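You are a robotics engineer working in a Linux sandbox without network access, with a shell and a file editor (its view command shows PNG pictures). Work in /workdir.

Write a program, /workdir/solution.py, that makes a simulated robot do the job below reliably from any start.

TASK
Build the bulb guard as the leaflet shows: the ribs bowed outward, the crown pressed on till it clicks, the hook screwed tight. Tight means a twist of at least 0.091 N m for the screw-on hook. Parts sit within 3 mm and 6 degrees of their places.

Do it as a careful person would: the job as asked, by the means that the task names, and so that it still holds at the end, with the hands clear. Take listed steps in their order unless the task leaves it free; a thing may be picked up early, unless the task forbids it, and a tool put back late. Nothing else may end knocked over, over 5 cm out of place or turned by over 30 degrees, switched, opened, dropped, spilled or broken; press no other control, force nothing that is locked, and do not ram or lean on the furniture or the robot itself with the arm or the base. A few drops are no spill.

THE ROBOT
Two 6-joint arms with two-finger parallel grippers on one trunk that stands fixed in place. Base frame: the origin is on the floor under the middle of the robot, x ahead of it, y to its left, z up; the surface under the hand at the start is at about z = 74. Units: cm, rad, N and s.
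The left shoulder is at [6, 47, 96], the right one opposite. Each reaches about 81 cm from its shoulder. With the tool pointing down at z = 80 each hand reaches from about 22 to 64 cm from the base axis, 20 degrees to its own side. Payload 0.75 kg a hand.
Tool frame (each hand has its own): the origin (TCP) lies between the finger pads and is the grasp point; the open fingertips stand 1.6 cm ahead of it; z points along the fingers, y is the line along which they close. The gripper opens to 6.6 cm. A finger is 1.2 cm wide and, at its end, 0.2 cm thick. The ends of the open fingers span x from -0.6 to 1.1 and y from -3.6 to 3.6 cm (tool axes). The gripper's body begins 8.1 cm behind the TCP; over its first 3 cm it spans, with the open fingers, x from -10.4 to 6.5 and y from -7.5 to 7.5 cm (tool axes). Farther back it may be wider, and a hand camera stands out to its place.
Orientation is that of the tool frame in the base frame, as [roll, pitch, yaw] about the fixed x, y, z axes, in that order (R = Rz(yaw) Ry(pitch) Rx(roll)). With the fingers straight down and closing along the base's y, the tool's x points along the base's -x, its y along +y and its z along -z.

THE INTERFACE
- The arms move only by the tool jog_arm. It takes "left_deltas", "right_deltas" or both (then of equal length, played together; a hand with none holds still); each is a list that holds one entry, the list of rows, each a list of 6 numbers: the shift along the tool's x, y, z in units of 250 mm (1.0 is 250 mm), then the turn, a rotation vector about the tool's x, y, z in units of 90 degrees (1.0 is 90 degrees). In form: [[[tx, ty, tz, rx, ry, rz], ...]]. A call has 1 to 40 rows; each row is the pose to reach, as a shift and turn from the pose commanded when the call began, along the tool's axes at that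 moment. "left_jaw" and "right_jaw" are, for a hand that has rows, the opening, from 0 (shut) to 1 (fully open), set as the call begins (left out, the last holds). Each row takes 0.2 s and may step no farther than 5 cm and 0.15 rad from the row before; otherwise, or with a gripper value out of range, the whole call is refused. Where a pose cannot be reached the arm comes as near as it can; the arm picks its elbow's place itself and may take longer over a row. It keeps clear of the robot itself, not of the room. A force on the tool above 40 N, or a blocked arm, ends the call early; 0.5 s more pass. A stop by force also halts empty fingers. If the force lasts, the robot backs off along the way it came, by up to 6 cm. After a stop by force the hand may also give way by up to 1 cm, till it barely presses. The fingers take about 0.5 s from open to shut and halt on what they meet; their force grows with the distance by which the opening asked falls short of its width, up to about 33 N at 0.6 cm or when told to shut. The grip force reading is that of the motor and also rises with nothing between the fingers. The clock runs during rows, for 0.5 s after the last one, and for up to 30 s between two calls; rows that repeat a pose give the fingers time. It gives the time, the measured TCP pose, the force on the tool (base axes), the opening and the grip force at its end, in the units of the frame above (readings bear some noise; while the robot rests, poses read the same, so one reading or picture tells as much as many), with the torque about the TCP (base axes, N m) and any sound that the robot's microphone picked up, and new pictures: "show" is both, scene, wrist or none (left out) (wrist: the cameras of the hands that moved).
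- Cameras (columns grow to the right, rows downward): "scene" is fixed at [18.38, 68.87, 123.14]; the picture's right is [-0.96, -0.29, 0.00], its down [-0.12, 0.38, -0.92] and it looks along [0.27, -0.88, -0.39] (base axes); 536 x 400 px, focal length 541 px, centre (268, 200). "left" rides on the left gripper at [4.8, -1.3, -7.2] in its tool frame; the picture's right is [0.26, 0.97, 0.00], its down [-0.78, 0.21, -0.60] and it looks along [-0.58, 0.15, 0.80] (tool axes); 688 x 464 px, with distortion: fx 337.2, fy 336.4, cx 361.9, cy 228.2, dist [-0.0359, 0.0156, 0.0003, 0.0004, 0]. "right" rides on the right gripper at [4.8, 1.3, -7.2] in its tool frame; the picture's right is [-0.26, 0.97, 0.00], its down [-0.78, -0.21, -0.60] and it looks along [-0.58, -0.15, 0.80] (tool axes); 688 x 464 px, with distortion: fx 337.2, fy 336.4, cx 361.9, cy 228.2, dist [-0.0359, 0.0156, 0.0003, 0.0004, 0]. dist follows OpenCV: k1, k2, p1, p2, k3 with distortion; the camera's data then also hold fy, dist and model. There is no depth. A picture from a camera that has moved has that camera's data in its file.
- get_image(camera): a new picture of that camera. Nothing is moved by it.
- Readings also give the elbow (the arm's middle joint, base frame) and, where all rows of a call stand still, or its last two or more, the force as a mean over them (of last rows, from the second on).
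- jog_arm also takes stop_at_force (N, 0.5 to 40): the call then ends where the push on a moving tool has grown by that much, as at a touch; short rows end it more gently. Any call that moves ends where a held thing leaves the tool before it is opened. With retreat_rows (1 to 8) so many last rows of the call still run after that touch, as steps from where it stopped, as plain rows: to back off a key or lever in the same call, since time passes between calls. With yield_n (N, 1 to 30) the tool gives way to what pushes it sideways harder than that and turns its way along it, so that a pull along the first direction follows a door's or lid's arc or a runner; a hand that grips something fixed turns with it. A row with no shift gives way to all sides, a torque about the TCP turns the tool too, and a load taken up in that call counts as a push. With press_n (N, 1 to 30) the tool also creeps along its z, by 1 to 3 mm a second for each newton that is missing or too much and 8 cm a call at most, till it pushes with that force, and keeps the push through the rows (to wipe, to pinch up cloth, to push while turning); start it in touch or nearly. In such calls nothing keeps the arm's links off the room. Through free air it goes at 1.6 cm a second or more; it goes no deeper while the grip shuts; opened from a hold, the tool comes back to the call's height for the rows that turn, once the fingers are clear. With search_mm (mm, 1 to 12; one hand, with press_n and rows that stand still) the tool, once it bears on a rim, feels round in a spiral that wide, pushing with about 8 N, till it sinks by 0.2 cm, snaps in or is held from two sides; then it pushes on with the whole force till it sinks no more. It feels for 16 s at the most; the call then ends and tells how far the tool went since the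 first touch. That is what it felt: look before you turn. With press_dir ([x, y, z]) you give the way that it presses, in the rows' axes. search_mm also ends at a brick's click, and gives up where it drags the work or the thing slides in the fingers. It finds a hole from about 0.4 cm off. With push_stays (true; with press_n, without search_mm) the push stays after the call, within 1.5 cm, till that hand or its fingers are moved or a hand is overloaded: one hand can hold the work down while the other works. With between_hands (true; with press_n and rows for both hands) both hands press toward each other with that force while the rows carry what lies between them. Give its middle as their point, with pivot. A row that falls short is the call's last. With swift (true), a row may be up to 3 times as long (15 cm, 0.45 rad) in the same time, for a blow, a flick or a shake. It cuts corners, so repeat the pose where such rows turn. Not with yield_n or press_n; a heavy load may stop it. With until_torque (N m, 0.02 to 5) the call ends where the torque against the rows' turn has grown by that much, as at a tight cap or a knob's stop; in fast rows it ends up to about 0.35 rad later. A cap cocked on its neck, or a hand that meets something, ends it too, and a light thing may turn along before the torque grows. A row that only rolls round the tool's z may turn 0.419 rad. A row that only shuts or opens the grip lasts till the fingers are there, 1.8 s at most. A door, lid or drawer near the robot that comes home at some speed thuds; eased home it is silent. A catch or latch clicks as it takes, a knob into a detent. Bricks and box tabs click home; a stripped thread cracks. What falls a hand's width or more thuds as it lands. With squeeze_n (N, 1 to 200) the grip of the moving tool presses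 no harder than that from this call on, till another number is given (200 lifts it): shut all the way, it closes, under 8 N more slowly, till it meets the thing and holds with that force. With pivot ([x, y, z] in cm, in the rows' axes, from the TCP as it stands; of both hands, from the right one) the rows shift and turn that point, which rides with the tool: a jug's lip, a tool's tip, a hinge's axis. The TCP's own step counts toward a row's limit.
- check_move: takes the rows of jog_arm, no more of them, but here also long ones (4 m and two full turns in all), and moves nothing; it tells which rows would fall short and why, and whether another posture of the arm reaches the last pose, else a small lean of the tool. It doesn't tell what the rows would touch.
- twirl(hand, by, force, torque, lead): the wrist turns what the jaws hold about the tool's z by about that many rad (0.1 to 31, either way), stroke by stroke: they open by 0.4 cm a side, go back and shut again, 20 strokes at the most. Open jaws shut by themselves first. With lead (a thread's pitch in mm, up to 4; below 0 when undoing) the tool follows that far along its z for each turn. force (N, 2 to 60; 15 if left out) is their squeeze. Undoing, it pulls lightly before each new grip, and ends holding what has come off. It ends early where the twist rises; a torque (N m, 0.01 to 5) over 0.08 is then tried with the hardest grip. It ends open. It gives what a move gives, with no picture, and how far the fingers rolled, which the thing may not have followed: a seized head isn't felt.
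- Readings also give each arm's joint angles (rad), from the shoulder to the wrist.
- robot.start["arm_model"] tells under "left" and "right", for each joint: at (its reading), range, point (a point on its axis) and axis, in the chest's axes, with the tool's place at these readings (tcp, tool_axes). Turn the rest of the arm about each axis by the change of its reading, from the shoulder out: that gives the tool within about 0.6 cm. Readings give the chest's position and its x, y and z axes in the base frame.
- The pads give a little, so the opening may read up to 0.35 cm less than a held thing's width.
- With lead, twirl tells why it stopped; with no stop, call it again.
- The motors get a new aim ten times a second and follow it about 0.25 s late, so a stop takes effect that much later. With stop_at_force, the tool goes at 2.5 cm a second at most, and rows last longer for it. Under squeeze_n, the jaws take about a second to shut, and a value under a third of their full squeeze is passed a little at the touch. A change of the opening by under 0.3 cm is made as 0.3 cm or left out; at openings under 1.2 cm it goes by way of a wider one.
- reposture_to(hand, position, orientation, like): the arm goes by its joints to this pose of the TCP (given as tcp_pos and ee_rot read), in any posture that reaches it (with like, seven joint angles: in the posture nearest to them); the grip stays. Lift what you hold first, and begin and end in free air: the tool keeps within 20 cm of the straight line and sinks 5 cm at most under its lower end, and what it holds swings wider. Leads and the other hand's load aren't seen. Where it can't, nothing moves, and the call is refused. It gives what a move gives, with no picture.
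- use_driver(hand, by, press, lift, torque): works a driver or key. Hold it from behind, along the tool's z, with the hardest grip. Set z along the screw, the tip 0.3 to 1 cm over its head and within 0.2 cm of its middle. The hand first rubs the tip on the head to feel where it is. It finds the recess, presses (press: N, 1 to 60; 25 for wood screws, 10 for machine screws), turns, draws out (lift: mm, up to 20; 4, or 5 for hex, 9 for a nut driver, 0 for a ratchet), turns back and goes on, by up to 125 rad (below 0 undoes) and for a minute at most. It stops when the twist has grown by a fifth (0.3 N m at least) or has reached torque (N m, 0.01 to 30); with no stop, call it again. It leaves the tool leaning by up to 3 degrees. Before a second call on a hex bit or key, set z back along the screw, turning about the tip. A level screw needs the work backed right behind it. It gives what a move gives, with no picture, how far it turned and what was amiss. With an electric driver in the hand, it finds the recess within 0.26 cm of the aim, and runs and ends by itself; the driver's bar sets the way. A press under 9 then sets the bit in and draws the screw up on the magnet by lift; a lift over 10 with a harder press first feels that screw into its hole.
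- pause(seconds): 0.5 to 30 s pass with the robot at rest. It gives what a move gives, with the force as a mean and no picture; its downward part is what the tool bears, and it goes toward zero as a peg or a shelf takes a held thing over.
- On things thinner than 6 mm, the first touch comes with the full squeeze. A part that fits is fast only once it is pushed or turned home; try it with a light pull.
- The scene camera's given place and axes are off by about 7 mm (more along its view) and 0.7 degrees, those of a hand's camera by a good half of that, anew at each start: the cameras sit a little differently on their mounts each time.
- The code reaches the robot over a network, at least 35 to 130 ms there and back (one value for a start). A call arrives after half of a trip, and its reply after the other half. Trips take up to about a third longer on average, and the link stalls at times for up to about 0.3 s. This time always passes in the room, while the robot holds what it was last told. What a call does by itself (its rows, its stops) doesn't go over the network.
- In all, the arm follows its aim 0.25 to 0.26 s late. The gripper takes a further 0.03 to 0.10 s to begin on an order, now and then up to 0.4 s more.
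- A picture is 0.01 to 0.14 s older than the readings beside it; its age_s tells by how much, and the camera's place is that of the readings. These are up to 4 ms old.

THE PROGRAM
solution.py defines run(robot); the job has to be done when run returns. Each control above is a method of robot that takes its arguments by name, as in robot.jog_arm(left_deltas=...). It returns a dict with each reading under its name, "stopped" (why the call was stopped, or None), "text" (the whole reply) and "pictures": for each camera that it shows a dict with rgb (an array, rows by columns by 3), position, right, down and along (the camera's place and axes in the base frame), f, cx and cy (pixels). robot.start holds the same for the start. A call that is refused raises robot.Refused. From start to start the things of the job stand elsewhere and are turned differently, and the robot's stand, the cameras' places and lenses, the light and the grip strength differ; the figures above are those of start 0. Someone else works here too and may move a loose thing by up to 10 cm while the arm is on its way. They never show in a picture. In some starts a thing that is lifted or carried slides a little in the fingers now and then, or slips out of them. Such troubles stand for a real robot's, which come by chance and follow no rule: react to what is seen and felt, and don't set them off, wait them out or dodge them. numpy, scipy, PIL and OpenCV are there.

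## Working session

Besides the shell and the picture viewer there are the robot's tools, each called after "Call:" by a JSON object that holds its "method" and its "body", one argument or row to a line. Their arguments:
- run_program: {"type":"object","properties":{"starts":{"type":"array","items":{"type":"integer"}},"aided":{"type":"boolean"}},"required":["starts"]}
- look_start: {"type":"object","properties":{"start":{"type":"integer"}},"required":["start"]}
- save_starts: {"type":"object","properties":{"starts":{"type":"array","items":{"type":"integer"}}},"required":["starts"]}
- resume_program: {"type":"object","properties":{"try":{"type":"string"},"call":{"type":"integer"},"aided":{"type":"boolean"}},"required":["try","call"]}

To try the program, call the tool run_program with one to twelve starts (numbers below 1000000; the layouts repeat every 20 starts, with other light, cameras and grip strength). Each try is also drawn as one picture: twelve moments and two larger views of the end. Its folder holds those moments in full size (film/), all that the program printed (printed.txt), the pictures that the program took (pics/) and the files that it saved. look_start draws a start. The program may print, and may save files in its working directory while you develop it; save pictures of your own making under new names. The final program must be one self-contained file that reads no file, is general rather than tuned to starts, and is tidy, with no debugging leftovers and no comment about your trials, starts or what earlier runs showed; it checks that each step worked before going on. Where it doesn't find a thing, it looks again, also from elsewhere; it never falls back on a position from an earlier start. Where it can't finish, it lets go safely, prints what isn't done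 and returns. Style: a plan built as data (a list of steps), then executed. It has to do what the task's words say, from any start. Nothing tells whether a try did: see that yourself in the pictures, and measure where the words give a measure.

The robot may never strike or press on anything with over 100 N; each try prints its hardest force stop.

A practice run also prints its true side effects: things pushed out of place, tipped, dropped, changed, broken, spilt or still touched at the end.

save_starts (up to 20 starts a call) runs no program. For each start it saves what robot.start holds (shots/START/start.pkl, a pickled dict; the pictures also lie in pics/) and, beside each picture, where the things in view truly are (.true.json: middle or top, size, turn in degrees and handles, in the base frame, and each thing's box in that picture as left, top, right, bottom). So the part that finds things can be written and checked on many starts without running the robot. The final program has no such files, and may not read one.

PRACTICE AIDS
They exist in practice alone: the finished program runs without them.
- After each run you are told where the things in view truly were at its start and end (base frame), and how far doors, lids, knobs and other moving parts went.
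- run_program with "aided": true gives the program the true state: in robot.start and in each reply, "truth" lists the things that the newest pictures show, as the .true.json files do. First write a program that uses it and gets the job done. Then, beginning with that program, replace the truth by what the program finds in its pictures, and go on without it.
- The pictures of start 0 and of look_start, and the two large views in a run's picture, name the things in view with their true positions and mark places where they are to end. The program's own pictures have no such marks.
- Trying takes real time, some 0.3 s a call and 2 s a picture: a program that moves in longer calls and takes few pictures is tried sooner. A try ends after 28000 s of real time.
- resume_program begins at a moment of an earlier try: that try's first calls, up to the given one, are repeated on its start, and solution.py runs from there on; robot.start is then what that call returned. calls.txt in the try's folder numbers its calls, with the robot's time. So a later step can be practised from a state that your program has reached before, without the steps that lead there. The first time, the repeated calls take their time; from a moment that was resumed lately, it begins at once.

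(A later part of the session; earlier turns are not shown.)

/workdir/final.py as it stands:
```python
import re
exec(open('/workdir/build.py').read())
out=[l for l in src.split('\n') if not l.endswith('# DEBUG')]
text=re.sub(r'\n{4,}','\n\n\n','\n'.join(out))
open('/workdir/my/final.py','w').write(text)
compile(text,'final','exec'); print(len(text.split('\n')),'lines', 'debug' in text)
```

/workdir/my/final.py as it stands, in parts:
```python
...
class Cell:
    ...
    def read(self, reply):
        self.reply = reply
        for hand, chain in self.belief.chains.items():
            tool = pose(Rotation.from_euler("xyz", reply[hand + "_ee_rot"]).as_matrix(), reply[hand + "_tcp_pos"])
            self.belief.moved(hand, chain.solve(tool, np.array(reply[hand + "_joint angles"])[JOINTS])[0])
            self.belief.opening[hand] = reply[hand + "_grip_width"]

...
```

Call:
{"method": "run_program", "body": {
  "starts": [210,211,212,213,214,215,216,217,218,219]
}}

```text
start 210: the program ran to its end; ended at 1421 s after 908 calls; force stops 0; side effects: none; picture: runs/062_start210/film.png
truly, at the start (base frame, cm): guard collar middle [49.7, 1.3, 76.9], turned -90.0 degrees; holder bush middle [42.2, 14.4, 77.3], turned -90.0 degrees; curved guard rib middle [45.4, 21.8, 82.9], turned 0.0 degrees; curved guard rib middle [45.4, 28.0, 82.9], turned 0.0 degrees; curved guard rib middle [45.4, 34.2, 82.9], turned 0.0 degrees; curved guard rib middle [44.3, -19.2, 82.9], turned 0.0 degrees; curved guard rib middle [44.3, -25.4, 82.9], turned 0.0 degrees; curved guard rib middle [44.3, -31.6, 82.9], turned 0.0 degrees; guard hoop middle [57.2, 20.3, 76.8], turned -90.0 degrees; guard crown middle [58.1, -15.7, 77.7], turned -90.0 degrees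; screw-on hook middle [42.6, -11.2, 78.9], turned -90.0 degrees; bulb guard jig board middle [49.7, 1.3, 75.6], turned -90.0 degrees
truly, at the end (base frame, cm): guard collar middle [37.2, -1.8, 76.9], turned -118.0 degrees; holder bush middle [37.2, -1.8, 77.7], turned 63.0 degrees; curved guard rib middle [41.5, -1.6, 83.2], turned 2.0 degrees; curved guard rib middle [39.2, 2.1, 83.2], turned 62.0 degrees; curved guard rib middle [34.8, 1.9, 83.2], turned 123.0 degrees; curved guard rib middle [39.6, -5.4, 83.2], turned -57.0 degrees; curved guard rib middle [35.2, -5.7, 83.2], turned -116.0 degrees; curved guard rib middle [32.8, -2.0, 83.2], turned -175.0 degrees; guard hoop middle [37.2, -1.8, 83.8], turned -169.0 degrees; guard crown middle [37.2, -1.8, 90.8], turned -89.0 degrees; screw-on hook middle [37.1, -1.8, 94.3], turned 172.0 degrees
M0@18 M1@89 M2@127 M3@175 M4@227 M5@267 trace rib 4 right True 0.99 [ 0.   -0.28 -0.03 -1.3   0.19  0.51] call 318
felt 0.76 [-0.06 -0.    0.05]
M6@388 M7@449 M8@493 M9@534 M10@538    call 604 jog_arm None {'heard': 'snap'}
M11@610 found hook board [  1.34 -14.4    0.  ] 0.0 view 0
pull 0 0.55 2.85 2.86
M12@747    call 869 jog_arm stopped in row 13 (right hand): the torque grew by the amount asked; c=m {}
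twists [0.1  0.14 0.13 0.15 0.18 0.22 0.28]
strokes 10 2.37
M13@879 M14@897 M15@908

start 211: the program ran to its end; ended at 1376 s after 817 calls; force stops 0; side effects: none; picture: runs/062_start211/film.png
truly, at the start (base frame, cm): guard collar middle [44.4, 1.3, 76.9], turned -91.0 degrees; holder bush middle [37.2, 14.5, 77.3], turned -91.0 degrees; curved guard rib middle [40.5, 21.9, 82.9], turned -1.0 degrees; curved guard rib middle [40.7, 28.1, 82.9], turned -1.0 degrees; curved guard rib middle [40.8, 34.3, 82.9], turned -1.0 degrees; curved guard rib middle [38.7, -19.0, 82.9], turned -1.0 degrees; curved guard rib middle [38.6, -25.2, 82.9], turned -1.0 degrees; curved guard rib middle [38.5, -31.4, 82.9], turned -1.0 degrees; guard hoop middle [52.3, 20.2, 76.8], turned -91.0 degrees; guard crown middle [52.6, -15.8, 77.7], turned -91.0 degrees; screw-on hook middle [37.2, -11.1, 78.9], turned -91.0 degrees; bulb guard jig board middle [44.4, 1.3, 75.6], turned -91.0 degrees; bulb guard leaflet middle [76.1, 2.9, 87.3], turned -79.0 degrees
truly, at the end (base frame, cm): guard collar middle [34.5, 1.5, 76.9], turned -168.0 degrees; holder bush middle [34.4, 1.4, 77.7], turned -45.0 degrees; curved guard rib middle [38.7, 2.3, 83.2], turned 11.0 degrees; curved guard rib middle [35.9, 5.6, 83.2], turned 73.0 degrees; curved guard rib middle [31.5, 4.6, 83.2], turned 134.0 degrees; curved guard rib middle [37.4, -1.8, 83.2], turned -49.0 degrees; curved guard rib middle [33.1, -2.7, 83.2], turned -108.0 degrees; curved guard rib middle [30.2, 0.4, 83.2], turned -166.0 degrees; guard hoop middle [34.5, 1.4, 83.8], turned -175.0 degrees; guard crown middle [34.5, 1.5, 90.8], turned -104.0 degrees; screw-on hook middle [34.5,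 1.5, 94.3], turned 5.0 degrees; bulb guard jig board middle [44.4, 1.3, 75.6], turned -91.0 degrees
M0@18 trace hook right True 0.86 [ 0.01 -0.   -0.06  0.18  0.33 13.59] call 35
M1@83 M2@121 M3@181 M4@224 M5@281 M6@342 M7@435 M8@483 M9@529 M10@533 trace crown right True 0.98 [ 0.01  0.02 -0.17  0.44 -0.23 -0.2 ] call 552
   call 577 jog_arm None {'heard': 'snap'}
M11@583 found hook board [ 3.27 -9.36  0.  ] 0.0 view 0
trace hook right True 0.96 [-0.07  0.    0.12  0.05  0.6   2.06] call 637
pull 1 0.72 3.11 3.11
M12@646    call 776 jog_arm stopped in row 18 (right hand): the torque grew by the amount asked; c=m {}
twists [0.16 0.16 0.18 0.27]
strokes 10 2.31
M13@783 M14@806 M15@817

start 212: the program ran to its end; ended at 1271 s after 737 calls; force stops 0; side effects: none; picture: runs/062_start212/film.png
truly, at the start (base frame, cm): guard collar middle [47.6, 8.6, 76.9], turned -90.0 degrees; holder bush middle [40.2, 21.6, 77.3], turned -90.0 degrees; curved guard rib middle [43.4, 29.1, 82.9], turned 0.0 degrees; curved guard rib middle [43.4, 35.3, 82.9], turned 0.0 degrees; curved guard rib middle [43.5, 41.5, 82.9], turned 0.0 degrees; curved guard rib middle [42.2, -11.9, 82.9], turned 0.0 degrees; curved guard rib middle [42.1, -18.1, 82.9], turned 0.0 degrees; curved guard rib middle [42.1, -24.3, 82.9], turned 0.0 degrees; guard hoop middle [55.2, 27.5, 76.8], turned -90.0 degrees; guard crown middle [56.0, -8.5, 77.7], turned -90.0 degrees; screw-on hook middle [40.5, -3.9, 78.9], turned -90.0 degrees; bulb guard jig board middle [47.6, 8.6, 75.6], turned -90.0 degrees
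truly, at the end (base frame, cm): guard collar middle [36.6, 1.1, 76.9], turned -167.0 degrees; holder bush middle [36.6, 1.2, 77.7], turned -137.0 degrees; curved guard rib middle [40.8, 2.1, 83.2], turned 13.0 degrees; curved guard rib middle [37.8, 5.2, 83.2], turned 74.0 degrees; curved guard rib middle [33.6, 4.2, 83.2], turned 135.0 degrees; curved guard rib middle [39.6, -2.1, 83.2], turned -47.0 degrees; curved guard rib middle [35.4, -3.1, 83.2], turned -107.0 degrees; curved guard rib middle [32.4, 0.0, 83.2], turned -166.0 degrees; guard hoop middle [36.6, 1.1, 83.8], turned -171.0 degrees; guard crown middle [36.6, 1.1, 90.8], turned -78.0 degrees; screw-on hook middle [36.7, 1.1, 94.3], turned -6.0 degrees; bulb guard jig board middle [47.6, 8.6, 75.6], turned -90.0 degrees
M0@18 M1@79 M2@115 M3@158 M4@210 M5@252 M6@295 M7@352 M8@402 M9@443 M10@447    call 495 jog_arm None {'heard': 'snap'}
M11@501 found hook board [  6.11 -26.23   0.  ] 0.0 view 0
pull 1 0.87 3.03 3.03
M12@571    call 703 jog_arm stopped in row 13 (right hand): the torque grew by the amount asked; c=m {}
twists [0.13 0.17 0.14 0.22 0.33]
strokes 10 2.35
M13@711 M14@726 M15@737

start 213: the program ran to its end; ended at 1298 s after 737 calls; force stops 0; side effects: none; picture: runs/062_start213/film.png
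truly, at the start (base frame, cm): guard collar middle [43.8, -3.8, 76.9], turned -90.0 degrees; holder bush middle [36.3, 9.2, 77.3], turned -90.0 degrees; curved guard rib middle [39.5, 16.7, 82.9], turned 0.0 degrees; curved guard rib middle [39.5, 22.9, 82.9], turned 0.0 degrees; curved guard rib middle [39.5, 29.1, 82.9], turned 0.0 degrees; curved guard rib middle [38.5, -24.3, 82.9], turned 0.0 degrees; curved guard rib middle [38.4, -30.5, 82.9], turned 0.0 degrees; curved guard rib middle [38.4, -36.7, 82.9], turned 0.0 degrees; guard hoop middle [51.3, 15.2, 76.8], turned -90.0 degrees; guard crown middle [52.3, -20.8, 77.7], turned -90.0 degrees; screw-on hook middle [36.8, -16.3, 78.9], turned -90.0 degrees; bulb guard jig board middle [43.8, -3.8, 75.6], turned -90.0 degrees
truly, at the end (base frame, cm): guard collar middle [33.7, 0.7, 76.9], turned -39.0 degrees; holder bush middle [33.6, 0.6, 77.7], turned -100.0 degrees; curved guard rib middle [37.7, 2.3, 83.2], turned 21.0 degrees; curved guard rib middle [34.4, 5.0, 83.2], turned 81.0 degrees; curved guard rib middle [30.3, 3.4, 83.2], turned 142.0 degrees; curved guard rib middle [37.1, -2.1, 83.2], turned -39.0 degrees; curved guard rib middle [33.0, -3.6, 83.2], turned -99.0 degrees; curved guard rib middle [29.6, -0.8, 83.2], turned -159.0 degrees; guard hoop middle [33.7, 0.7, 83.8], turned -154.0 degrees; guard crown middle [33.7, 0.7, 90.8], turned -41.0 degrees; screw-on hook middle [33.6, 0.7, 94.3], turned -168.0 degrees; bulb guard jig board middle [43.8, -3.8, 75.6], turned -90.0 degrees
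M0@18 M1@49 M2@107 M3@159 M4@196 M5@259 M6@319 M7@366 M8@423 M9@458 M10@462 press the crown on till it clicks: the crown is not where it was
found crown board [ 10.12 -11.78   0.  ] 0.0 view 0
   call 516 jog_arm None {'heard': 'snap'}
M11@522 found hook board [ -7.01 -12.52   0.  ] 0.0 view 0
pull 1 0.53 3.04 3.06
M12@588    call 701 jog_arm stopped in row 11 (right hand): the torque grew by the amount asked; c=m {}
twists [0.13 0.18 0.16 0.24 0.27]
strokes 10 2.34
M13@709 M14@731 M15@737

start 214: the program ran to its end; ended at 1381 s after 761 calls; force stops 0; side effects: none; picture: runs/062_start214/film.png
truly, at the start (base frame, cm): guard collar middle [49.5, 1.5, 76.9], turned -88.0 degrees; holder bush middle [41.5, 14.2, 77.3], turned -88.0 degrees; curved guard rib middle [44.4, 21.8, 82.9], turned 2.0 degrees; curved guard rib middle [44.2, 28.0, 82.9], turned 2.0 degrees; curved guard rib middle [44.0, 34.2, 82.9], turned 2.0 degrees; curved guard rib middle [45.0, -19.2, 82.9], turned 2.0 degrees; curved guard rib middle [45.3, -25.4, 82.9], turned 2.0 degrees; curved guard rib middle [45.5, -31.6, 82.9], turned 2.0 degrees; guard hoop middle [56.3, 20.7, 76.8], turned -88.0 degrees; guard crown middle [58.7, -15.2, 77.7], turned -88.0 degrees; screw-on hook middle [43.0, -11.3, 78.9], turned -88.0 degrees; bulb guard jig board middle [49.5, 1.5, 75.6], turned -88.0 degrees
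truly, at the end (base frame, cm): guard collar middle [39.0, -2.1, 76.9], turned -101.0 degrees; holder bush middle [39.0, -2.1, 77.7], turned 78.0 degrees; curved guard rib middle [43.2, -0.7, 83.2], turned 18.0 degrees; curved guard rib middle [39.9, 2.2, 83.2], turned 79.0 degrees; curved guard rib middle [35.8, 0.8, 83.2], turned 142.0 degrees; curved guard rib middle [42.3, -5.0, 83.2], turned -42.0 degrees; curved guard rib middle [38.3, -6.4, 83.2], turned -101.0 degrees; curved guard rib middle [34.9, -3.5, 83.2], turned -158.0 degrees; guard hoop middle [39.0, -2.0, 83.8], turned -157.0 degrees; guard crown middle [39.0, -2.1, 90.8], turned -102.0 degrees; screw-on hook middle [39.1, -2.1, 94.3], turned 10.0 degrees
M0@18 M1@76 M2@113 trace rib 1 left True 0.95 [ 0.03  0.18 -0.04  0.8   0.05 -0.18] call 144
M3@149 M4@202 M5@251 trace rib 4 right True 0.97 [-0.2  -0.23 -0.32 -1.07  1.    0.51] call 284
M6@310 M7@349 trace rib 6 right True 0.9 [ 0.45  0.06 -0.48  0.31 -1.94 -0.55] call 413
M8@418 M9@459 M10@463    call 506 jog_arm None {'heard': 'snap'}
M11@512 found hook board [  6.19 -26.22   0.  ] 0.0 view 0
pull 1 0.78 3.08 3.09
M12@603    call 732 jog_arm stopped in row 17 (right hand): the torque grew by the amount asked; c=m {}
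twists [0.14 0.16 0.2  0.22 0.27]
strokes 10 2.3
M13@740 M14@755 M15@761

start 215: the program ran to its end; ended at 1095 s after 630 calls; force stops 0; side effects: none; picture: runs/062_start215/film.png
truly, at the start (base frame, cm): guard collar middle [44.6, -9.1, 76.9], turned -89.0 degrees; holder bush middle [36.7, 3.8, 77.3], turned -89.0 degrees; curved guard rib middle [39.8, 11.3, 82.9], turned 1.0 degrees; curved guard rib middle [39.6, 17.5, 82.9], turned 1.0 degrees; curved guard rib middle [39.5, 23.7, 82.9], turned 1.0 degrees; curved guard rib middle [39.8, -29.7, 82.9], turned 1.0 degrees; curved guard rib middle [39.9, -35.9, 82.9], turned 1.0 degrees; curved guard rib middle [40.1, -42.1, 82.9], turned 1.0 degrees; guard hoop middle [51.6, 10.1, 76.8], turned -89.0 degrees; guard crown middle [53.5, -25.8, 77.7], turned -89.0 degrees; screw-on hook middle [37.9, -21.8, 78.9], turned -89.0 degrees; bulb guard jig board middle [44.6, -9.1, 75.6], turned -89.0 degrees; bulb guard leaflet middle [74.2, -10.6, 87.3], turned -90.0 degrees
truly, at the end (base frame, cm): guard collar middle [33.2, -2.2, 76.9], turned -107.0 degrees; holder bush middle [33.3, -2.2, 77.7], turned -16.0 degrees; curved guard rib middle [37.5, -1.2, 83.2], turned 13.0 degrees; curved guard rib middle [34.5, 2.0, 83.2], turned 73.0 degrees; curved guard rib middle [30.2, 0.9, 83.2], turned 135.0 degrees; curved guard rib middle [36.2, -5.4, 83.2], turned -47.0 degrees; curved guard rib middle [32.0, -6.4, 83.2], turned -106.0 degrees; curved guard rib middle [29.0, -3.2, 83.2], turned -166.0 degrees; guard hoop middle [33.2, -2.2, 83.8], turned -110.0 degrees; guard crown middle [33.2, -2.2, 90.8], turned -106.0 degrees; screw-on hook middle [33.2, -2.2, 94.3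], turned -169.0 degrees; bulb guard jig board middle [44.6, -9.1, 75.6], turned -89.0 degrees
M0@18 M1@49 M2@82 M3@120 M4@162 M5@200 M6@246 M7@282 M8@330 M9@368 M10@372    call 415 jog_arm None {'heard': 'snap'}
M11@421 found hook board [ -7.03 -12.55   0.  ] 0.0 view 0
pull 1 0.64 2.99 3.0
M12@485    call 593 jog_arm stopped in row 10 (right hand): the torque grew by the amount asked; c=m {}
twists [0.11 0.15 0.14 0.19 0.2  0.24]
strokes 10 2.37
M13@602 M14@624 M15@630

start 216: the program ran to its end; ended at 1437 s after 821 calls; force stops 0; side effects: none; picture: runs/062_start216/film.png
truly, at the start (base frame, cm): guard collar middle [42.7, -4.1, 76.9], turned -90.0 degrees; holder bush middle [35.2, 8.9, 77.3], turned -90.0 degrees; curved guard rib middle [38.4, 16.4, 82.9], turned 0.0 degrees; curved guard rib middle [38.5, 22.6, 82.9], turned 0.0 degrees; curved guard rib middle [38.5, 28.8, 82.9], turned 0.0 degrees; curved guard rib middle [37.3, -24.6, 82.9], turned 0.0 degrees; curved guard rib middle [37.3, -30.8, 82.9], turned 0.0 degrees; curved guard rib middle [37.3, -37.0, 82.9], turned 0.0 degrees; guard hoop middle [50.2, 14.9, 76.8], turned -90.0 degrees; guard crown middle [51.1, -21.1, 77.7], turned -90.0 degrees; screw-on hook middle [35.6, -16.6, 78.9], turned -90.0 degrees; bulb guard jig board middle [42.7, -4.1, 75.6], turned -90.0 degrees; bulb guard leaflet middle [71.7, 5.8, 87.3], turned -89.0 degrees
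truly, at the end (base frame, cm): guard collar middle [33.7, -0.5, 76.9], turned 157.0 degrees; holder bush middle [33.6, -0.6, 77.7], turned 157.0 degrees; curved guard rib middle [34.1, -4.9, 83.2], turned -84.0 degrees; curved guard rib middle [37.7, -2.2, 83.2], turned -23.0 degrees; curved guard rib middle [37.2, 2.0, 83.2], turned 36.0 degrees; curved guard rib middle [30.2, -3.2, 83.2], turned -142.0 degrees; curved guard rib middle [29.7, 1.3, 83.2], turned 153.0 degrees; curved guard rib middle [33.1, 3.8, 83.2], turned 97.0 degrees; guard hoop middle [33.6, -0.5, 83.8], turned 163.0 degrees; guard crown middle [33.7, -0.5, 90.8], turned 156.0 degrees; screw-on hook middle [33.7, -0.5, 94.3], turned 75.0 degrees; bulb guard jig board middle [42.7, -4.1, 75.6], turned -90.0 degrees
M0@18 M1@54 M2@97 M3@153 M4@204 M5@265 M6@321 M7@364 M8@419 lower the hoop over the ribs: the hoop is not where it was
found hoop board [ 3.95 27.08  0.  ] 0.0 view 0
M9@474 M10@478    call 537 jog_arm None {'heard': 'snap'}
M11@543 found hook board [ -7.   -12.51   0.  ] 0.0 view 0
pull 0 0.62 3.09 3.09
M12@610    call 724 jog_arm stopped in row 12 (right hand): the torque grew by the amount asked; c=m {}
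   call 732 jog_arm stopped in row 3 (left hand): the held thing left the tool; c=m {}
screw the hook tight: the steadying hand does not have the crown's rim
twists [0.11 0.14 0.13 0.23 0.18 0.16 0.14 0.11 0.2 ]
strokes 0 2.34
M13@792 M14@810 M15@821

start 217: the program ran to its end; ended at 1305 s after 746 calls; force stops 0; side effects: none; picture: runs/062_start217/film.png
truly, at the start (base frame, cm): guard collar middle [48.6, -5.7, 76.9], turned -88.0 degrees; holder bush middle [40.7, 7.1, 77.3], turned -88.0 degrees; curved guard rib middle [43.7, 14.7, 82.9], turned 2.0 degrees; curved guard rib middle [43.4, 20.9, 82.9], turned 2.0 degrees; curved guard rib middle [43.2, 27.1, 82.9], turned 2.0 degrees; curved guard rib middle [44.0, -26.3, 82.9], turned 2.0 degrees; curved guard rib middle [44.2, -32.5, 82.9], turned 2.0 degrees; curved guard rib middle [44.4, -38.7, 82.9], turned 2.0 degrees; guard hoop middle [55.5, 13.6, 76.8], turned -88.0 degrees; guard crown middle [57.7, -22.4, 77.7], turned -88.0 degrees; screw-on hook middle [42.0, -18.4, 78.9], turned -88.0 degrees; bulb guard jig board middle [48.6, -5.7, 75.6], turned -88.0 degrees
truly, at the end (base frame, cm): guard collar middle [37.2, 0.3, 76.9], turned -168.0 degrees; holder bush middle [37.2, 0.3, 77.7], turned -167.0 degrees; curved guard rib middle [41.5, 1.2, 83.2], turned 12.0 degrees; curved guard rib middle [38.5, 4.4, 83.2], turned 73.0 degrees; curved guard rib middle [34.2, 3.4, 83.2], turned 135.0 degrees; curved guard rib middle [40.1, -3.0, 83.2], turned -48.0 degrees; curved guard rib middle [36.0, -3.9, 83.2], turned -106.0 degrees; curved guard rib middle [33.0, -0.7, 83.2], turned -166.0 degrees; guard hoop middle [37.2, 0.3, 83.8], turned -110.0 degrees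; guard crown middle [37.2, 0.3, 90.8], turned -106.0 degrees; screw-on hook middle [37.1, 0.3, 94.3], turned 171.0 degrees; bulb guard jig board middle [48.6, -5.7, 75.6], turned -88.0 degrees
M0@18 M1@49 M2@84 M3@131 M4@185 M5@248 trace rib 4 right True 0.95 [ 0.04 -0.2  -0.01 -0.97 -0.09 -0.03] call 283
M6@309 M7@367 M8@413 M9@454 M10@458    call 513 jog_arm None {'heard': 'snap'}
M11@519 found hook board [ -7.01 -12.53   0.  ] 0.0 view 0
pull 1 0.59 3.06 3.09
M12@585    call 711 jog_arm stopped in row 14 (right hand): the torque grew by the amount asked; c=m {}
twists [0.17 0.16 0.18 0.13 0.22 0.32]
strokes 10 2.42
M13@720 M14@735 M15@746

start 218: the program ran to its end; ended at 1238 s after 729 calls; force stops 0; side effects: none; picture: runs/062_start218/film.png
truly, at the start (base frame, cm): guard collar middle [43.4, 0.6, 76.9], turned -89.0 degrees; holder bush middle [35.7, 13.5, 77.3], turned -89.0 degrees; curved guard rib middle [38.8, 21.0, 82.9], turned 1.0 degrees; curved guard rib middle [38.7, 27.2, 82.9], turned 1.0 degrees; curved guard rib middle [38.6, 33.4, 82.9], turned 1.0 degrees; curved guard rib middle [38.4, -20.0, 82.9], turned 1.0 degrees; curved guard rib middle [38.5, -26.2, 82.9], turned 1.0 degrees; curved guard rib middle [38.6, -32.4, 82.9], turned 1.0 degrees; guard hoop middle [50.6, 19.7, 76.8], turned -89.0 degrees; guard crown middle [52.1, -16.3, 77.7], turned -89.0 degrees; screw-on hook middle [36.6, -12.1, 78.9], turned -89.0 degrees; bulb guard jig board middle [43.4, 0.6, 75.6], turned -89.0 degrees; bulb guard leaflet middle [76.2, 7.6, 87.3], turned -74.0 degrees
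truly, at the end (base frame, cm): guard collar middle [30.2, -1.4, 76.9], turned -167.0 degrees; holder bush middle [30.2, -1.3, 77.7], turned -107.0 degrees; curved guard rib middle [34.4, -0.4, 83.2], turned 13.0 degrees; curved guard rib middle [31.4, 2.8, 83.2], turned 73.0 degrees; curved guard rib middle [27.2, 1.7, 83.2], turned 134.0 degrees; curved guard rib middle [33.2, -4.6, 83.2], turned -47.0 degrees; curved guard rib middle [28.9, -5.6, 83.2], turned -107.0 degrees; curved guard rib middle [26.0, -2.4, 83.2], turned -166.0 degrees; guard hoop middle [30.2, -1.4, 83.8], turned -171.0 degrees; guard crown middle [30.2, -1.4, 90.8], turned -105.0 degrees; screw-on hook middle [30.1, -1.4, 94.3], turned -176.0 degrees; bulb guard jig board middle [43.4, 0.6, 75.6], turned -89.0 degrees
M0@18 M1@52 M2@90 M3@140 M4@188 M5@259 M6@301 M7@339 M8@389 M9@431 M10@435    call 486 jog_arm None {'heard': 'snap'}
M11@492 found hook board [ -7.  -12.5   0. ] 0.0 view 0
pull 1 0.51 3.07 3.06
M12@558    call 679 jog_arm stopped in row 19 (right hand): the torque grew by the amount asked; c=m {}
twists [0.15 0.15 0.18 0.16 0.21 0.25]
strokes 10 2.35
M13@688 M14@718 M15@729

start 219: the program ran to its end; ended at 1255 s after 749 calls; force stops 0; side effects: none; picture: runs/062_start219/film.png
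truly, at the start (base frame, cm): guard collar middle [42.4, -2.9, 76.9], turned -91.0 degrees; holder bush middle [35.1, 10.3, 77.3], turned -91.0 degrees; curved guard rib middle [38.5, 17.7, 82.9], turned -1.0 degrees; curved guard rib middle [38.6, 23.9, 82.9], turned -1.0 degrees; curved guard rib middle [38.7, 30.1, 82.9], turned -1.0 degrees; curved guard rib middle [36.7, -23.3, 82.9], turned -1.0 degrees; curved guard rib middle [36.6, -29.5, 82.9], turned -1.0 degrees; curved guard rib middle [36.5, -35.7, 82.9], turned -1.0 degrees; guard hoop middle [50.2, 16.0, 76.8], turned -91.0 degrees; guard crown middle [50.6, -20.0, 77.7], turned -91.0 degrees; screw-on hook middle [35.2, -15.3, 78.9], turned -91.0 degrees; bulb guard jig board middle [42.4, -2.9, 75.6], turned -91.0 degrees; bulb guard leaflet middle [75.1, 4.3, 87.3], turned -101.0 degrees
truly, at the end (base frame, cm): guard collar middle [35.4, -0.4, 76.9], turned -97.0 degrees; holder bush middle [35.4, -0.4, 77.7], turned -95.0 degrees; curved guard rib middle [39.4, 1.3, 83.2], turned 23.0 degrees; curved guard rib middle [35.9, 3.9, 83.2], turned 83.0 degrees; curved guard rib middle [31.9, 2.1, 83.2], turned 145.0 degrees; curved guard rib middle [38.9, -3.0, 83.2], turned -37.0 degrees; curved guard rib middle [34.9, -4.8, 83.2], turned -97.0 degrees; curved guard rib middle [31.4, -2.2, 83.2], turned -156.0 degrees; guard hoop middle [35.4, -0.4, 83.8], turned -153.0 degrees; guard crown middle [35.4, -0.4, 90.8], turned 22.0 degrees; screw-on hook middle [35.4, -0.4, 94.3], turned 108.0 degrees; bulb guard jig board middle [42.4, -2.9, 75.6], turned -91.0 degrees
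M0@18 M1@52 M2@103 M3@151 M4@209 M5@263 M6@313 M7@351 M8@410 M9@453 M10@457 press the crown on till it clicks: the crown is not where it was
found crown board [ 10.1  -10.86   0.  ] 0.0 view 0
   call 515 jog_arm None {'heard': 'snap'}
M11@520 found hook board [ -7.03 -12.52   0.  ] 0.0 view 0
pull 1 0.52 3.08 3.1
M12@602 twists [0.16 0.14 0.16 0.15 0.18 0.22]
strokes 11 2.34
M13@729 M14@743 M15@749
```

```bash
cd /workdir; tail -42 runs/062_start216/debug.txt | cut -c1-220; ls runs/062_start216 | grep -E "^o07[0-9]+" | tr '\n' ' '
```

```text
level [ 0.    0.    0.08  0.83 -0.34  0.  ] [-0.    0.04] call 677
regrip [ 0.09 -0.09 -0.03 -1.07  0.16 -0.  ]
twists [0.02 0.03] -0.79
level [ 0.    0.    0.08  0.84 -0.11  0.  ] [-0.01  0.04] call 688
regrip [ 0.31  0.05  0.22 -0.95  0.7  -0.01]
twists [0.03 0.01] -0.8
level [ 0.    0.    0.08  0.89 -0.14  0.  ] [-0.01  0.04] call 697
regrip [ 0.39  0.09  0.52 -0.34  0.94 -0.  ]
twists [0.03 0.05] -0.79
level [ 0.    0.    0.07  0.67 -0.33  0.  ] [-0.01  0.04] call 708
regrip [ 0.24 -0.32  0.25  0.45  0.08  0.  ]
twists [0.04 0.04] -0.79
level [ 0.    0.    0.06  0.6  -0.27  0.  ] [-0.01  0.04] call 717
regrip [ 0.13 -0.26  0.29  1.2   0.38  0.  ]
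twists [0.02 0.06] -0.78
twists [0.12 0.1  0.22 0.15 0.14 0.2  0.02 0.03] 0.89
trace collar None True 0.71 [ 0.01  0.01  0.01 -0.03  0.06 19.89] call 761
trace rib 2 None False 0.7 [0. 0. 0. 0. 0. 0.] call 761
trace rib 5 None False 0.7 [0. 0. 0. 0. 0. 0.] call 761
trace rib 6 None False 0.7 [0. 0. 0. 0. 0. 0.] call 761
trace rib 2 None False 0.7 [0. 0. 0. 0. 0. 0.] call 765
trace rib 3 None False 0.7 [0. 0. 0. 0. 0. 0.] call 765
trace rib 6 None True 0.93 [ 0.   -0.   -0.   -0.56  0.44  1.16] call 765
trace rib 2 None False 0.7 [0. 0. 0. 0. 0. 0.] call 769
trace collar None True 0.9 [ -0.    -0.42   0.03  -1.74  -0.47 -20.78] call 777
level [ 0.    0.    0.2  -1.57 -0.98 -0.01] [-0.    0.04] call 777
regrip [ 0.18 -0.01  0.36 -0.32  0.54 -0.  ]
twists [0.11 0.14 0.13 0.23 0.18 0.16 0.14 0.11 0.2 ]
strokes 0 2.34
trace collar None False 0.7 [0. 0. 0. 0. 0. 0.] call 797
trace rib 2 None True 0.74 [ 0.    0.   -0.   -0.16  6.57  0.13] call 797
trace rib 5 None True 0.71 [ 0.   -0.    0.01  1.26  3.97  2.48] call 797
level [ 0.    0.    0.03  0.98 -1.46  0.01] [-0.    0.04] call 797
trace rib 2 None False 0.7 [0. 0. 0. 0. 0. 0.] call 801
level [ 0.    0.    0.04  0.66  1.2  -0.01] [-0.    0.04] call 801
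trace rib 2 None False 0.7 [0. 0. 0. 0. 0. 0.] call 805
level [ 0.    0.   -0.03 -0.03  0.36  0.  ] [-0.    0.04] call 805
trace rib 2 None True 0.92 [-0.   -0.    0.01  3.64  2.53 -1.56] call 814
trace rib 4 None False 0.7 [0. 0. 0. 0. 0. 0.] call 814
trace rib 5 None True 1.0 [-0.01  0.01  0.   -2.82 -0.93  0.76] call 814
inspect {'board': 0.99, 'holders': 0.86, 'rib 1': 0.91, 'rib 2': 0.93, 'rib 3': 0.98, 'rib 4': 0.3, 'rib 5': 1.0, 'rib 6': 0.84, 'collar': 0.9, 'hoop': 0.93, 'bush': 0.68, 'crown': 0.95, 'hook': 0.73, 'left': 0.99} 2.46
inspect {'board': 0.98, 'holders': 0.85, 'rib 1': 1.0, 'rib 2': 0.95, 'rib 3': 0.94, 'rib 4': 0.83, 'rib 5': 0.98, 'rib 6': 0.78, 'collar': 0.79, 'hoop': 0.98, 'bush': 0.48, 'crown': 0.94, 'hook': 0.92, 'right': 1.0} 2.4
o0708_r.jpg o0717_r.jpg o0745_r.jpg o0750_r.jpg o0753_r.jpg o0761_l.jpg o0761_r.jpg o0765_l.jpg o0765_r.jpg o0769_l.jpg o0769_r.jpg o0777_r.jpg o0797_l.jpg o0797_r.jpg 
```

```bash
cd /workdir && rm -rf my/src_062 && cp -r src my/src_062 && python3 final.py && python3 - <<'E'
import ast,re,collections
src=open('my/final.py').read(); tree=ast.parse(src)
names=collections.Counter(re.findall(r'[A-Za-z_][A-Za-z_0-9]*',src))
for node in ast.walk(tree):
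    if isinstance(node,(ast.FunctionDef,ast.ClassDef)) and names[node.name]<2: print('unused def',node.name)
for node in tree.body:
    if isinstance(node,ast.Assign):
        for t in ast.walk(node.targets[0]):
            if isinstance(t,ast.Name) and names[t.id]<2: print('unused const',t.id)
for fn in ast.walk(tree):
    if isinstance(fn,ast.FunctionDef):
        st=collections.Counter(); ld=collections.Counter()
        for n in ast.walk(fn):
            if isinstance(n,ast.Name): (st if isinstance(n.ctx,ast.Store) else ld)[n.id]+=1
        for a in fn.args.args:
            if a.arg not in ld and a.arg!='self': print('unused arg',fn.name,a.arg)
        for k in st:
            if k not in ld and k!='_': print('unused local',fn.name,k)
attrs=collections.Counter(n.attr for n in ast.walk(tree) if isinstance(n,ast.Attribute) and isinstance(n.ctx,ast.Load))
for n in ast.walk(tree):
    if isinstance(n,ast.Attribute) and isinstance(n.ctx,ast.Store) and not attrs[n.attr]: print('attr never read',n.attr,n.lineno)
print([ (i+1,len(l)) for i,l in enumerate(src.split('\n')) if len(l)>120])
E
cat src/b_pictures.py
```

```text
2109 lines False
unused local push reply
attr never read reply 987
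attr never read seen 1038
attr never read seen 980
[(592, 122), (863, 127), (1048, 121), (1083, 121), (1255, 121), (1321, 130), (1919, 123), (1924, 121), (1949, 121)]
# ---------------------------------------------------------------- pictures


def soft(x):
    return 0.5 + 0.5 * np.tanh(x)


def sample(image, pixels):
    pixels = np.asarray(pixels, np.float32)
    return cv2.remap(image, pixels[..., 0], pixels[..., 1], cv2.INTER_LINEAR, borderMode=cv2.BORDER_REPLICATE)


class Picture:
    """An undistorted picture with one soft mask for each paint, judged against the board's wood."""

    def __init__(self, data, camera):
        rgb = np.ascontiguousarray(data["rgb"])
        self.camera = camera
        self.size = np.array(rgb.shape[1::-1])
        self.focal = np.array([data["f"], data.get("fy", data["f"])])
        self.centre = np.array([data["cx"], data["cy"]])
        self.read = pose(squared_up([data["right"], data["down"], data["along"]]), data["position"])
        if "dist" in data:
            lens = np.array([[self.focal[0], 0, self.centre[0]], [0, self.focal[1], self.centre[1]], [0, 0, 1]])
            maps = cv2.initUndistortRectifyMap(lens, np.array(data["dist"], float), None, lens,
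                                               tuple(self.size.tolist()), cv2.CV_32FC1)
            rgb = cv2.remap(rgb, *maps, cv2.INTER_CUBIC, borderMode=cv2.BORDER_REPLICATE)
        self.rgb = cv2.GaussianBlur(rgb.astype(np.float32), (0, 0), 0.6)
        log = np.log(self.rgb + 6)
        red, blue, light = log[..., 0] - log[..., 1], log[..., 2] - log[..., 1], np.log(self.rgb.mean(2) + 6)
        wood = (red > 0.05) & (red < 0.32) & (blue < -0.22) & (blue > -0.55) & (light > 4.3)
        red, blue, light = [a - np.float32(np.median(a[wood]) if wood.sum() > 2000 else usual)
                            for a, usual in ((red, 0.18), (blue, -0.34), (light, 5.0))]
        lit = soft((light + 1.0) / 0.15)
        dark = soft((2 * np.maximum(blue - 0.05, 0) - light - 0.95) / 0.25) * soft((0.25 - red) / 0.08)
        grey = soft((blue - 0.17) / 0.07) * soft((red + 0.35) / 0.04) * soft((-red - 0.05) / 0.06) * lit
        self.light, self.bluish = light, soft((blue - red - 0.25) / 0.15)
        self.masks = {
            ORANGE: soft((red - 0.23) / 0.07) * soft((light + 1.3) / 0.15),
            WOOD: soft((0.09 - red) / 0.04) * soft((red + 0.15) / 0.05) * soft((0.17 - blue) / 0.06) * lit,
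            BLOCK: soft((red - 0.08) / 0.04) * soft((0.3 - red) / 0.05),
            HOLE: soft((-light - 0.6) / 0.25) * soft((red - 0.1) / 0.08),
            GREY: grey, BLACK: np.maximum(dark, grey), FINGER: dark}

    def pixels(self, points):
        return points[..., :2] / np.maximum(points[..., 2:], 0.5) * self.focal + self.centre

    def seek(self, outline, reach):
        """Looks along each outline sample's normal for its edge; stores where it is and how clear."""
        steps = np.arange(-reach - 3, reach + 3.01, 0.5)
        lines = outline["pixel"][:, None] + steps[:, None] * outline["normal"][:, None]
        rgb = sample(self.rgb, lines)
        slope = np.linalg.norm(rgb[:, 2:] - rgb[:, :-2], axis=2)[:, 4:-4]
        steps, score = steps[5:-5], np.zeros_like(slope)
        for paint in np.unique(outline["paint"]):
            rows = (outline["paint"] == paint) & ~outline["plain"]
            if rows.any() and paint == INK:
                light = sample(self.light, lines[rows])
                score[rows] = (np.minimum(light[:, :-10], light[:, 10:]) - light[:, 5:-5]) / 0.25
                slope[rows] = ((light[:, :-10] + light[:, 10:]) / 2 - light[:, 5:-5]) * 100
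            elif rows.any():
                for image in [self.masks[paint]] + [self.bluish] * (paint in (GREY, BLACK)):
                    mask = sample(image, lines[rows])
                    drop = (mask[:, :-10] + mask[:, 2:-8] - mask[:, 10:] - mask[:, 8:-2]) / 2
                    score[rows] = np.maximum(score[rows], drop)
        if reach <= 3:
            score = np.maximum(score, np.where(outline["plain"], 0.6, 0.35)[:, None])
        slope = np.maximum(slope, 0)
        peak = np.zeros(slope.shape, bool)
        peak[:, 1:-1] = (slope[:, 1:-1] >= slope[:, :-2]) & (slope[:, 1:-1] > slope[:, 2:])
        merit = np.clip(score, 0, 1) * slope / (slope + 8) * peak / (1 + 0.5 * (steps / reach) ** 2)
        row, best = np.arange(len(merit)), np.clip(merit.argmax(1), 1, len(steps) - 2)
        a, b, c = slope[row, best - 1], slope[row, best], slope[row, best + 1]
        offset = steps[best] + 0.5 * np.clip(0.5 * (a - c) / np.minimum(a - 2 * b + c, -1e-6), -0.5, 0.5)
        outline["hit"] = outline["pixel"] + offset[:, None] * outline["normal"]
        outline["weight"] = (np.clip((score[row, best] - 0.2) / 0.3, 0, 1) * np.clip((b - 3) / 10, 0, 1)
                             * peak[row, best] * np.where(outline["plain"], 0.4, 1))

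    def lost_in_room(self, outline):
        """The samples behind which the room has the thing's own paint, so that no edge can show."""
        lost = outline["aloft"].copy()
        sides = outline["pixel"][:, None] + np.array([[-2], [2], [4]]) * outline["normal"][:, None]
        for paint in np.unique(outline["paint"][lost]):
            lost &= (outline["paint"] != paint) | (sample(self.masks[paint], sides).min(1) > 0.5)
        return lost

    def motion(self, outline, placed):
        """How far each sample moves along its normal for a twist of the thing in the camera's frame."""
        points = apply(placed, outline["point"])
        across = outline["normal"] * self.focal / points[:, 2:]
        gradient = np.c_[across, -(across * points[:, :2]).sum(1) / points[:, 2]]
        return np.c_[gradient, np.cross(points, gradient)]

    def misfit(self, outline, placed):
        return ((self.pixels(apply(placed, outline["point"])) - outline["hit"]) * outline["normal"]).sum(1)

    def best_shift(self, outlines, span):
        """The shift in pixels that best lays the outlines on their paints."""
        steps = np.arange(-span, span + 1, 2.0)
        shifts = np.array(list(itertools.product(steps, steps)))
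        total = np.zeros(len(shifts))
        for outline in outlines:
            for paint in set(outline["paint"][~outline["plain"]]) - {INK}:
                rows = np.flatnonzero((outline["paint"] == paint) & ~outline["plain"])
                worth = min(len(rows), np.sqrt(60 * len(rows)))
                rows = rows[::max(1, len(rows) // 100)]
                mask = cv2.GaussianBlur(self.masks[paint], (0, 0), 1.5)
                for side in (1, -1):
                    spots = outline["pixel"][rows] - side * 3 * outline["normal"][rows]
                    total += side * worth * sample(mask, spots + shifts[:, None]).mean(1)
        return shifts[np.argmax(total / (1 + 0.2 * (shifts**2).sum(1) / span**2))]


class Render:
    """Which face each pixel would show, for things given as name: (mesh, pose in the camera's frame)."""

    def __init__(self, picture, things):
        self.picture, self.things, self.front = picture, things, {}
        quads, order, normals, centres, owners, paints = [], [], [], [], [], []
        for number, (name, (mesh, placed)) in enumerate(things.items()):
            verts, centre = apply(placed, mesh.verts), apply(placed, mesh.centre)
            normal = mesh.normal @ placed[:3, :3].T
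            self.front[name] = (normal * centre).sum(1) < 0
            quad = picture.pixels(verts)[mesh.faces]
            shown = (self.front[name] & (verts[mesh.faces][..., 2].min(1) > 1.0)
                     & (quad.max(1) > 0).all(1) & (quad.min(1) < picture.size).all(1))
            quads.append(quad[shown])
            order.append(np.linalg.norm(centre[shown], axis=1) + 1e3 * mesh.floor)
            normals.append(normal[shown])
            centres.append(centre[shown])
            owners.append(np.full(shown.sum(), number))
            paints.append(mesh.paint[shown])
        self.normal, self.centre = np.vstack(normals + [[0, 0, -1]]), np.vstack(centres + [[0, 0, 1e4]])
        self.owner, self.paint = np.concatenate(owners + [[-1]]), np.concatenate(paints + [[ROOM]])
        self.faces = np.full(picture.size[::-1], -1, np.int32)
        quads = np.round(np.vstack(quads) * 8).astype(np.int32)
        for face in np.argsort(-np.concatenate(order)).tolist():
            cv2.fillConvexPoly(self.faces, quads[face], face, 8, 3)

    def face_at(self, pixels):
        x, y = np.clip(np.round(pixels).astype(int), 0, self.picture.size - 1).T
        return self.faces[y, x]

    def outline(self, name):
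        """Samples, 3 pixels apart, of the thing's edges that nothing hides."""
        (mesh, placed), picture = self.things[name], self.picture
        one, other = self.front[name][mesh.edges[:, 2]], self.front[name][mesh.edges[:, 3]]
        marks = apply(placed, mesh.starts[len(one):]) @ placed[:3, 2] < 0
        chosen = np.flatnonzero(np.r_[(one != other) | (one & other & mesh.sharp), marks]
                                & (mesh.edge_paint != ROOM))
        a, b = apply(placed, mesh.starts[chosen]), apply(placed, mesh.ends[chosen])
        run = picture.pixels(b) - picture.pixels(a)
        length = np.linalg.norm(run, axis=1) * (a[:, 2] > 1) * (b[:, 2] > 1)
        travelled = np.arange(1.5, length.sum(), 3.0)
        k = np.searchsorted(np.cumsum(length), travelled)
        share = (1 - (np.cumsum(length)[k] - travelled) / length[k])[:, None]
        edge, point = chosen[k], a[k] + share * (b[k] - a[k])
        pixel = picture.pixels(point)
        outward = np.r_[np.where(one, 1.0, -1.0), np.ones(len(marks))][edge]
        normal = np.c_[-run[k, 1], run[k, 0]] * (outward / length[k])[:, None]
        seen = (pixel > 4).all(1) & (pixel < picture.size - 5).all(1)
        for aside in (-1.5, 0.0, 2.0):
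            face = self.face_at(pixel + aside * normal)
            plane, height = (self.centre[face] * self.normal[face]).sum(1), (point * self.normal[face]).sum(1)
            behind = (1 - plane / np.minimum(height, -1e-6)) * np.linalg.norm(point, axis=1) > 0.3
            own = (self.owner[face] == list(self.things).index(name)) & (height - plane > -0.06)
            seen &= ~behind | own
        paint, ground = mesh.edge_paint[edge], self.paint[self.face_at(pixel + 2.5 * normal)]
        plain = (np.r_[one & other, np.zeros(len(marks), bool)][edge] | (ground == paint)
                 | (np.isin(ground, (BLACK, FINGER)) & np.isin(paint, (BLACK, FINGER))))
        point = mesh.starts[edge] + share * (mesh.ends[edge] - mesh.starts[edge])
        seen &= (paint != FINGER) | (~plain & (point[:, 2] > -1.5))
        # A rib's foot is easily taken for the edge of a slot, so it counts only against plain wood.
        seen &= (paint != GREY) | (point[:, 2] > 0.02) | (ground == WOOD)
        samples = dict(point=point, pixel=pixel, normal=normal, paint=paint, plain=plain,
                       aloft=(ground == ROOM) & (paint != INK))
        return {key: value[seen] for key, value in samples.items()}
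```

```bash
cd /workdir && ls my | grep -i -E "leaf" ; ls start0/pics; cat start0/pics/000_scene.true.json 2>/dev/null | head -c 1500
```

```text
leaf.png
000_left.json
000_left.png
000_right.json
000_right.png
000_scene.json
000_scene.png
```

View /workdir/runs/062_start216/film.png

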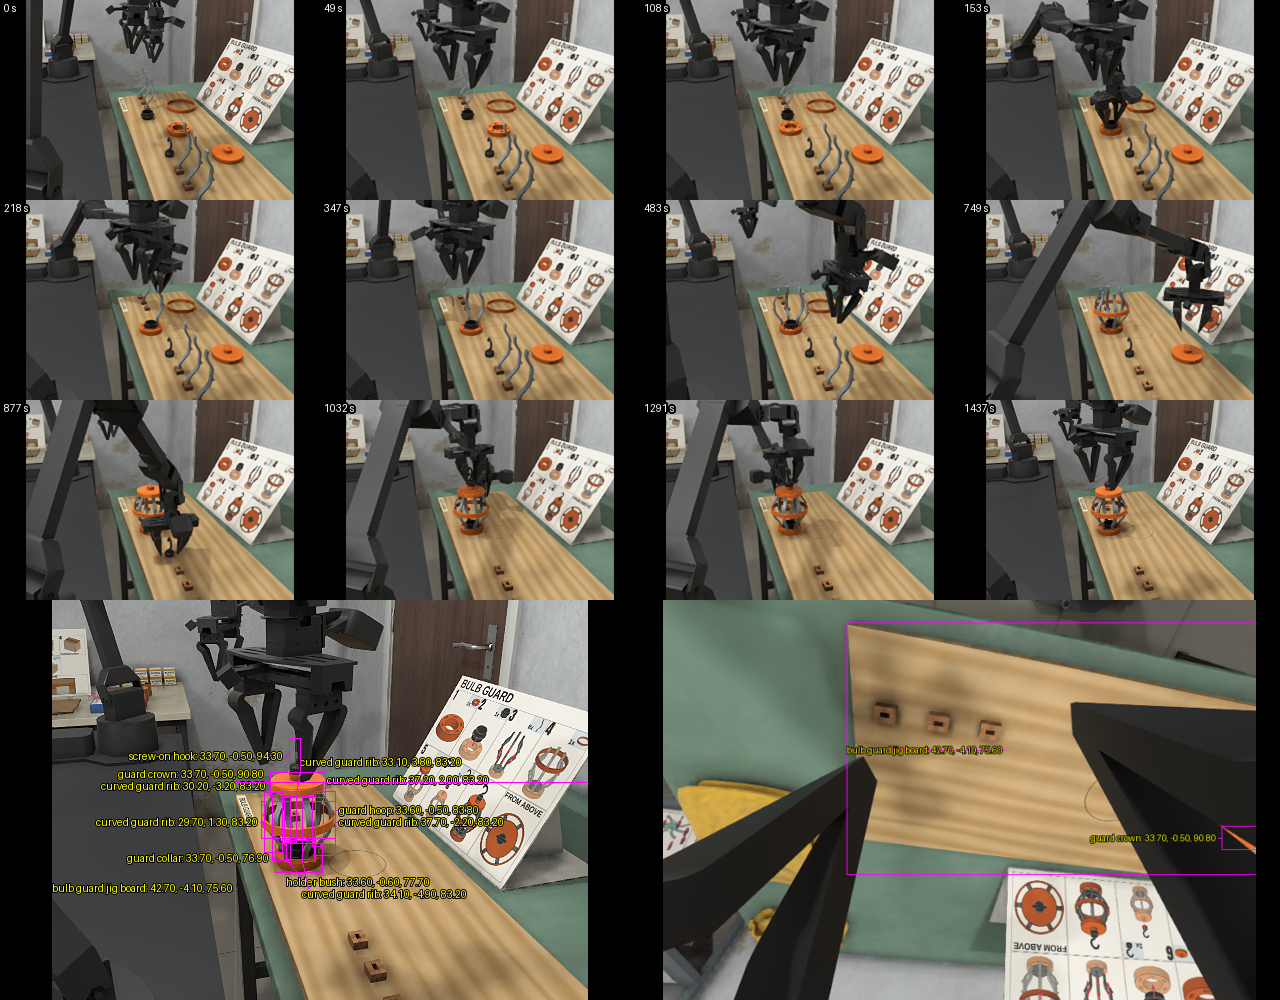

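View /workdir/my/leaf.png

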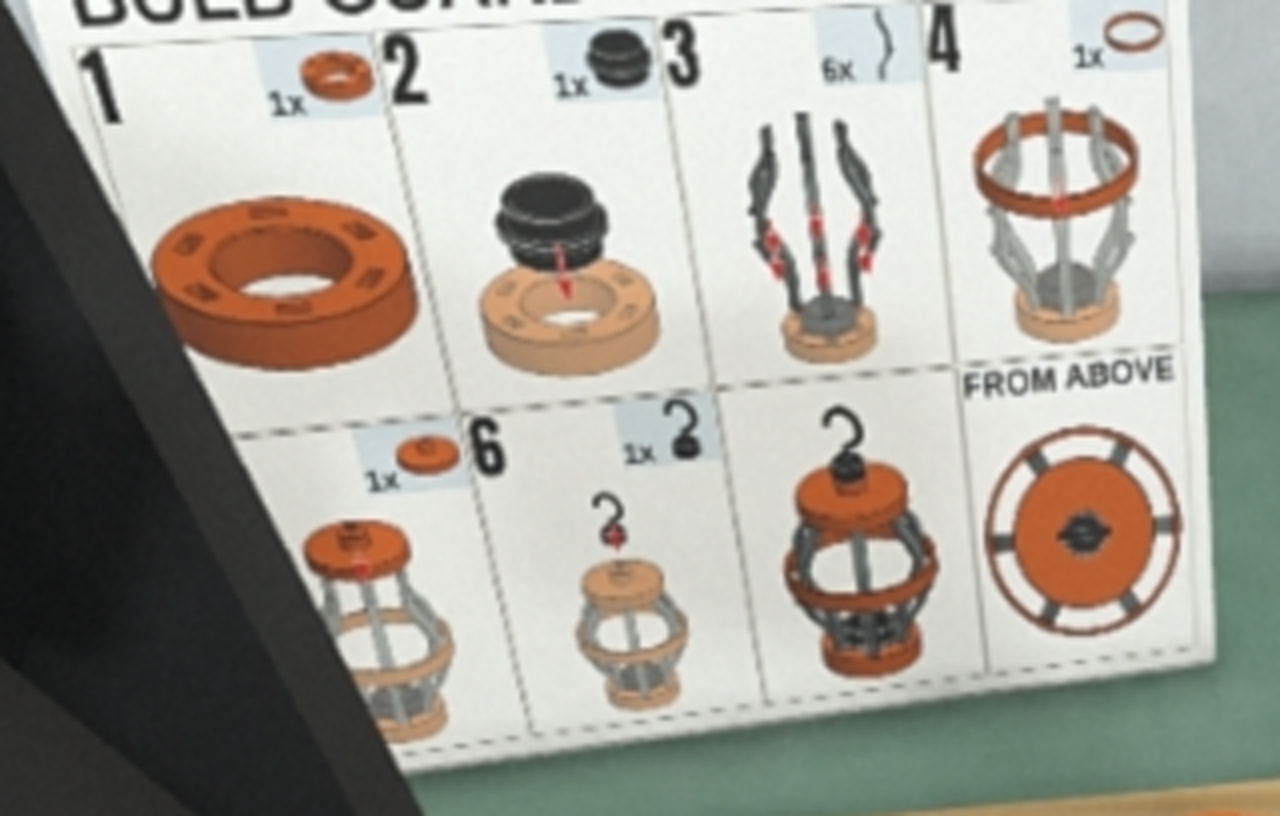

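```bash
cd /workdir && grep -h -o -E "the [a-z0-9 ]+ is not where it was$" runs/*/printed.txt | sort | uniq -c; grep -H -E "found collar" runs/*/printed.txt | cut -c1-140 | head -20
```

```text
      6 the collar is not where it was
      3 the crown is not where it was
      7 the hook is not where it was
      2 the hoop is not where it was
      3 the rib 1 is not where it was
      2 the rib 2 is not where it was
runs/046_start40/printed.txt:found collar board [ 8.56 -3.84  0.  ] 0.0 view 0
runs/046_start50/printed.txt:found collar board [-11.63  -1.39   0.  ] 0.0 view 2
runs/048_start103/printed.txt:found collar board [-4.84 -2.87  0.  ] 0.0 view 0
runs/052_start113/printed.txt:found collar board [-7.5   2.87  0.  ] 0.0 view 0
runs/052_start130/printed.txt:found collar board [-11.63  -5.36   0.25] 6.61 view 0
runs/058_start3/printed.txt:found collar board [-7.53 -7.35  0.  ] 0.0 view 0
runs/060_start204/printed.txt:found collar board [-5.88  4.23  0.  ] 0.0 view 0
runs/060_start206/printed.txt:found collar board [ 6.51 -3.61  0.  ] 0.0 view 0
runs/061_start0/printed.txt:found collar board [-11.56   5.96   0.  ] 0.0 view 0
runs/061_start10/printed.txt:found collar board [-11.8   -1.28   0.  ] 0.0 view 0
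runs/061_start15/printed.txt:found collar board [-11.43   6.1    0.  ] 0.0 view 0
runs/061_start18/printed.txt:found collar board [-11.51   1.27   0.  ] 0.0 view 0
```

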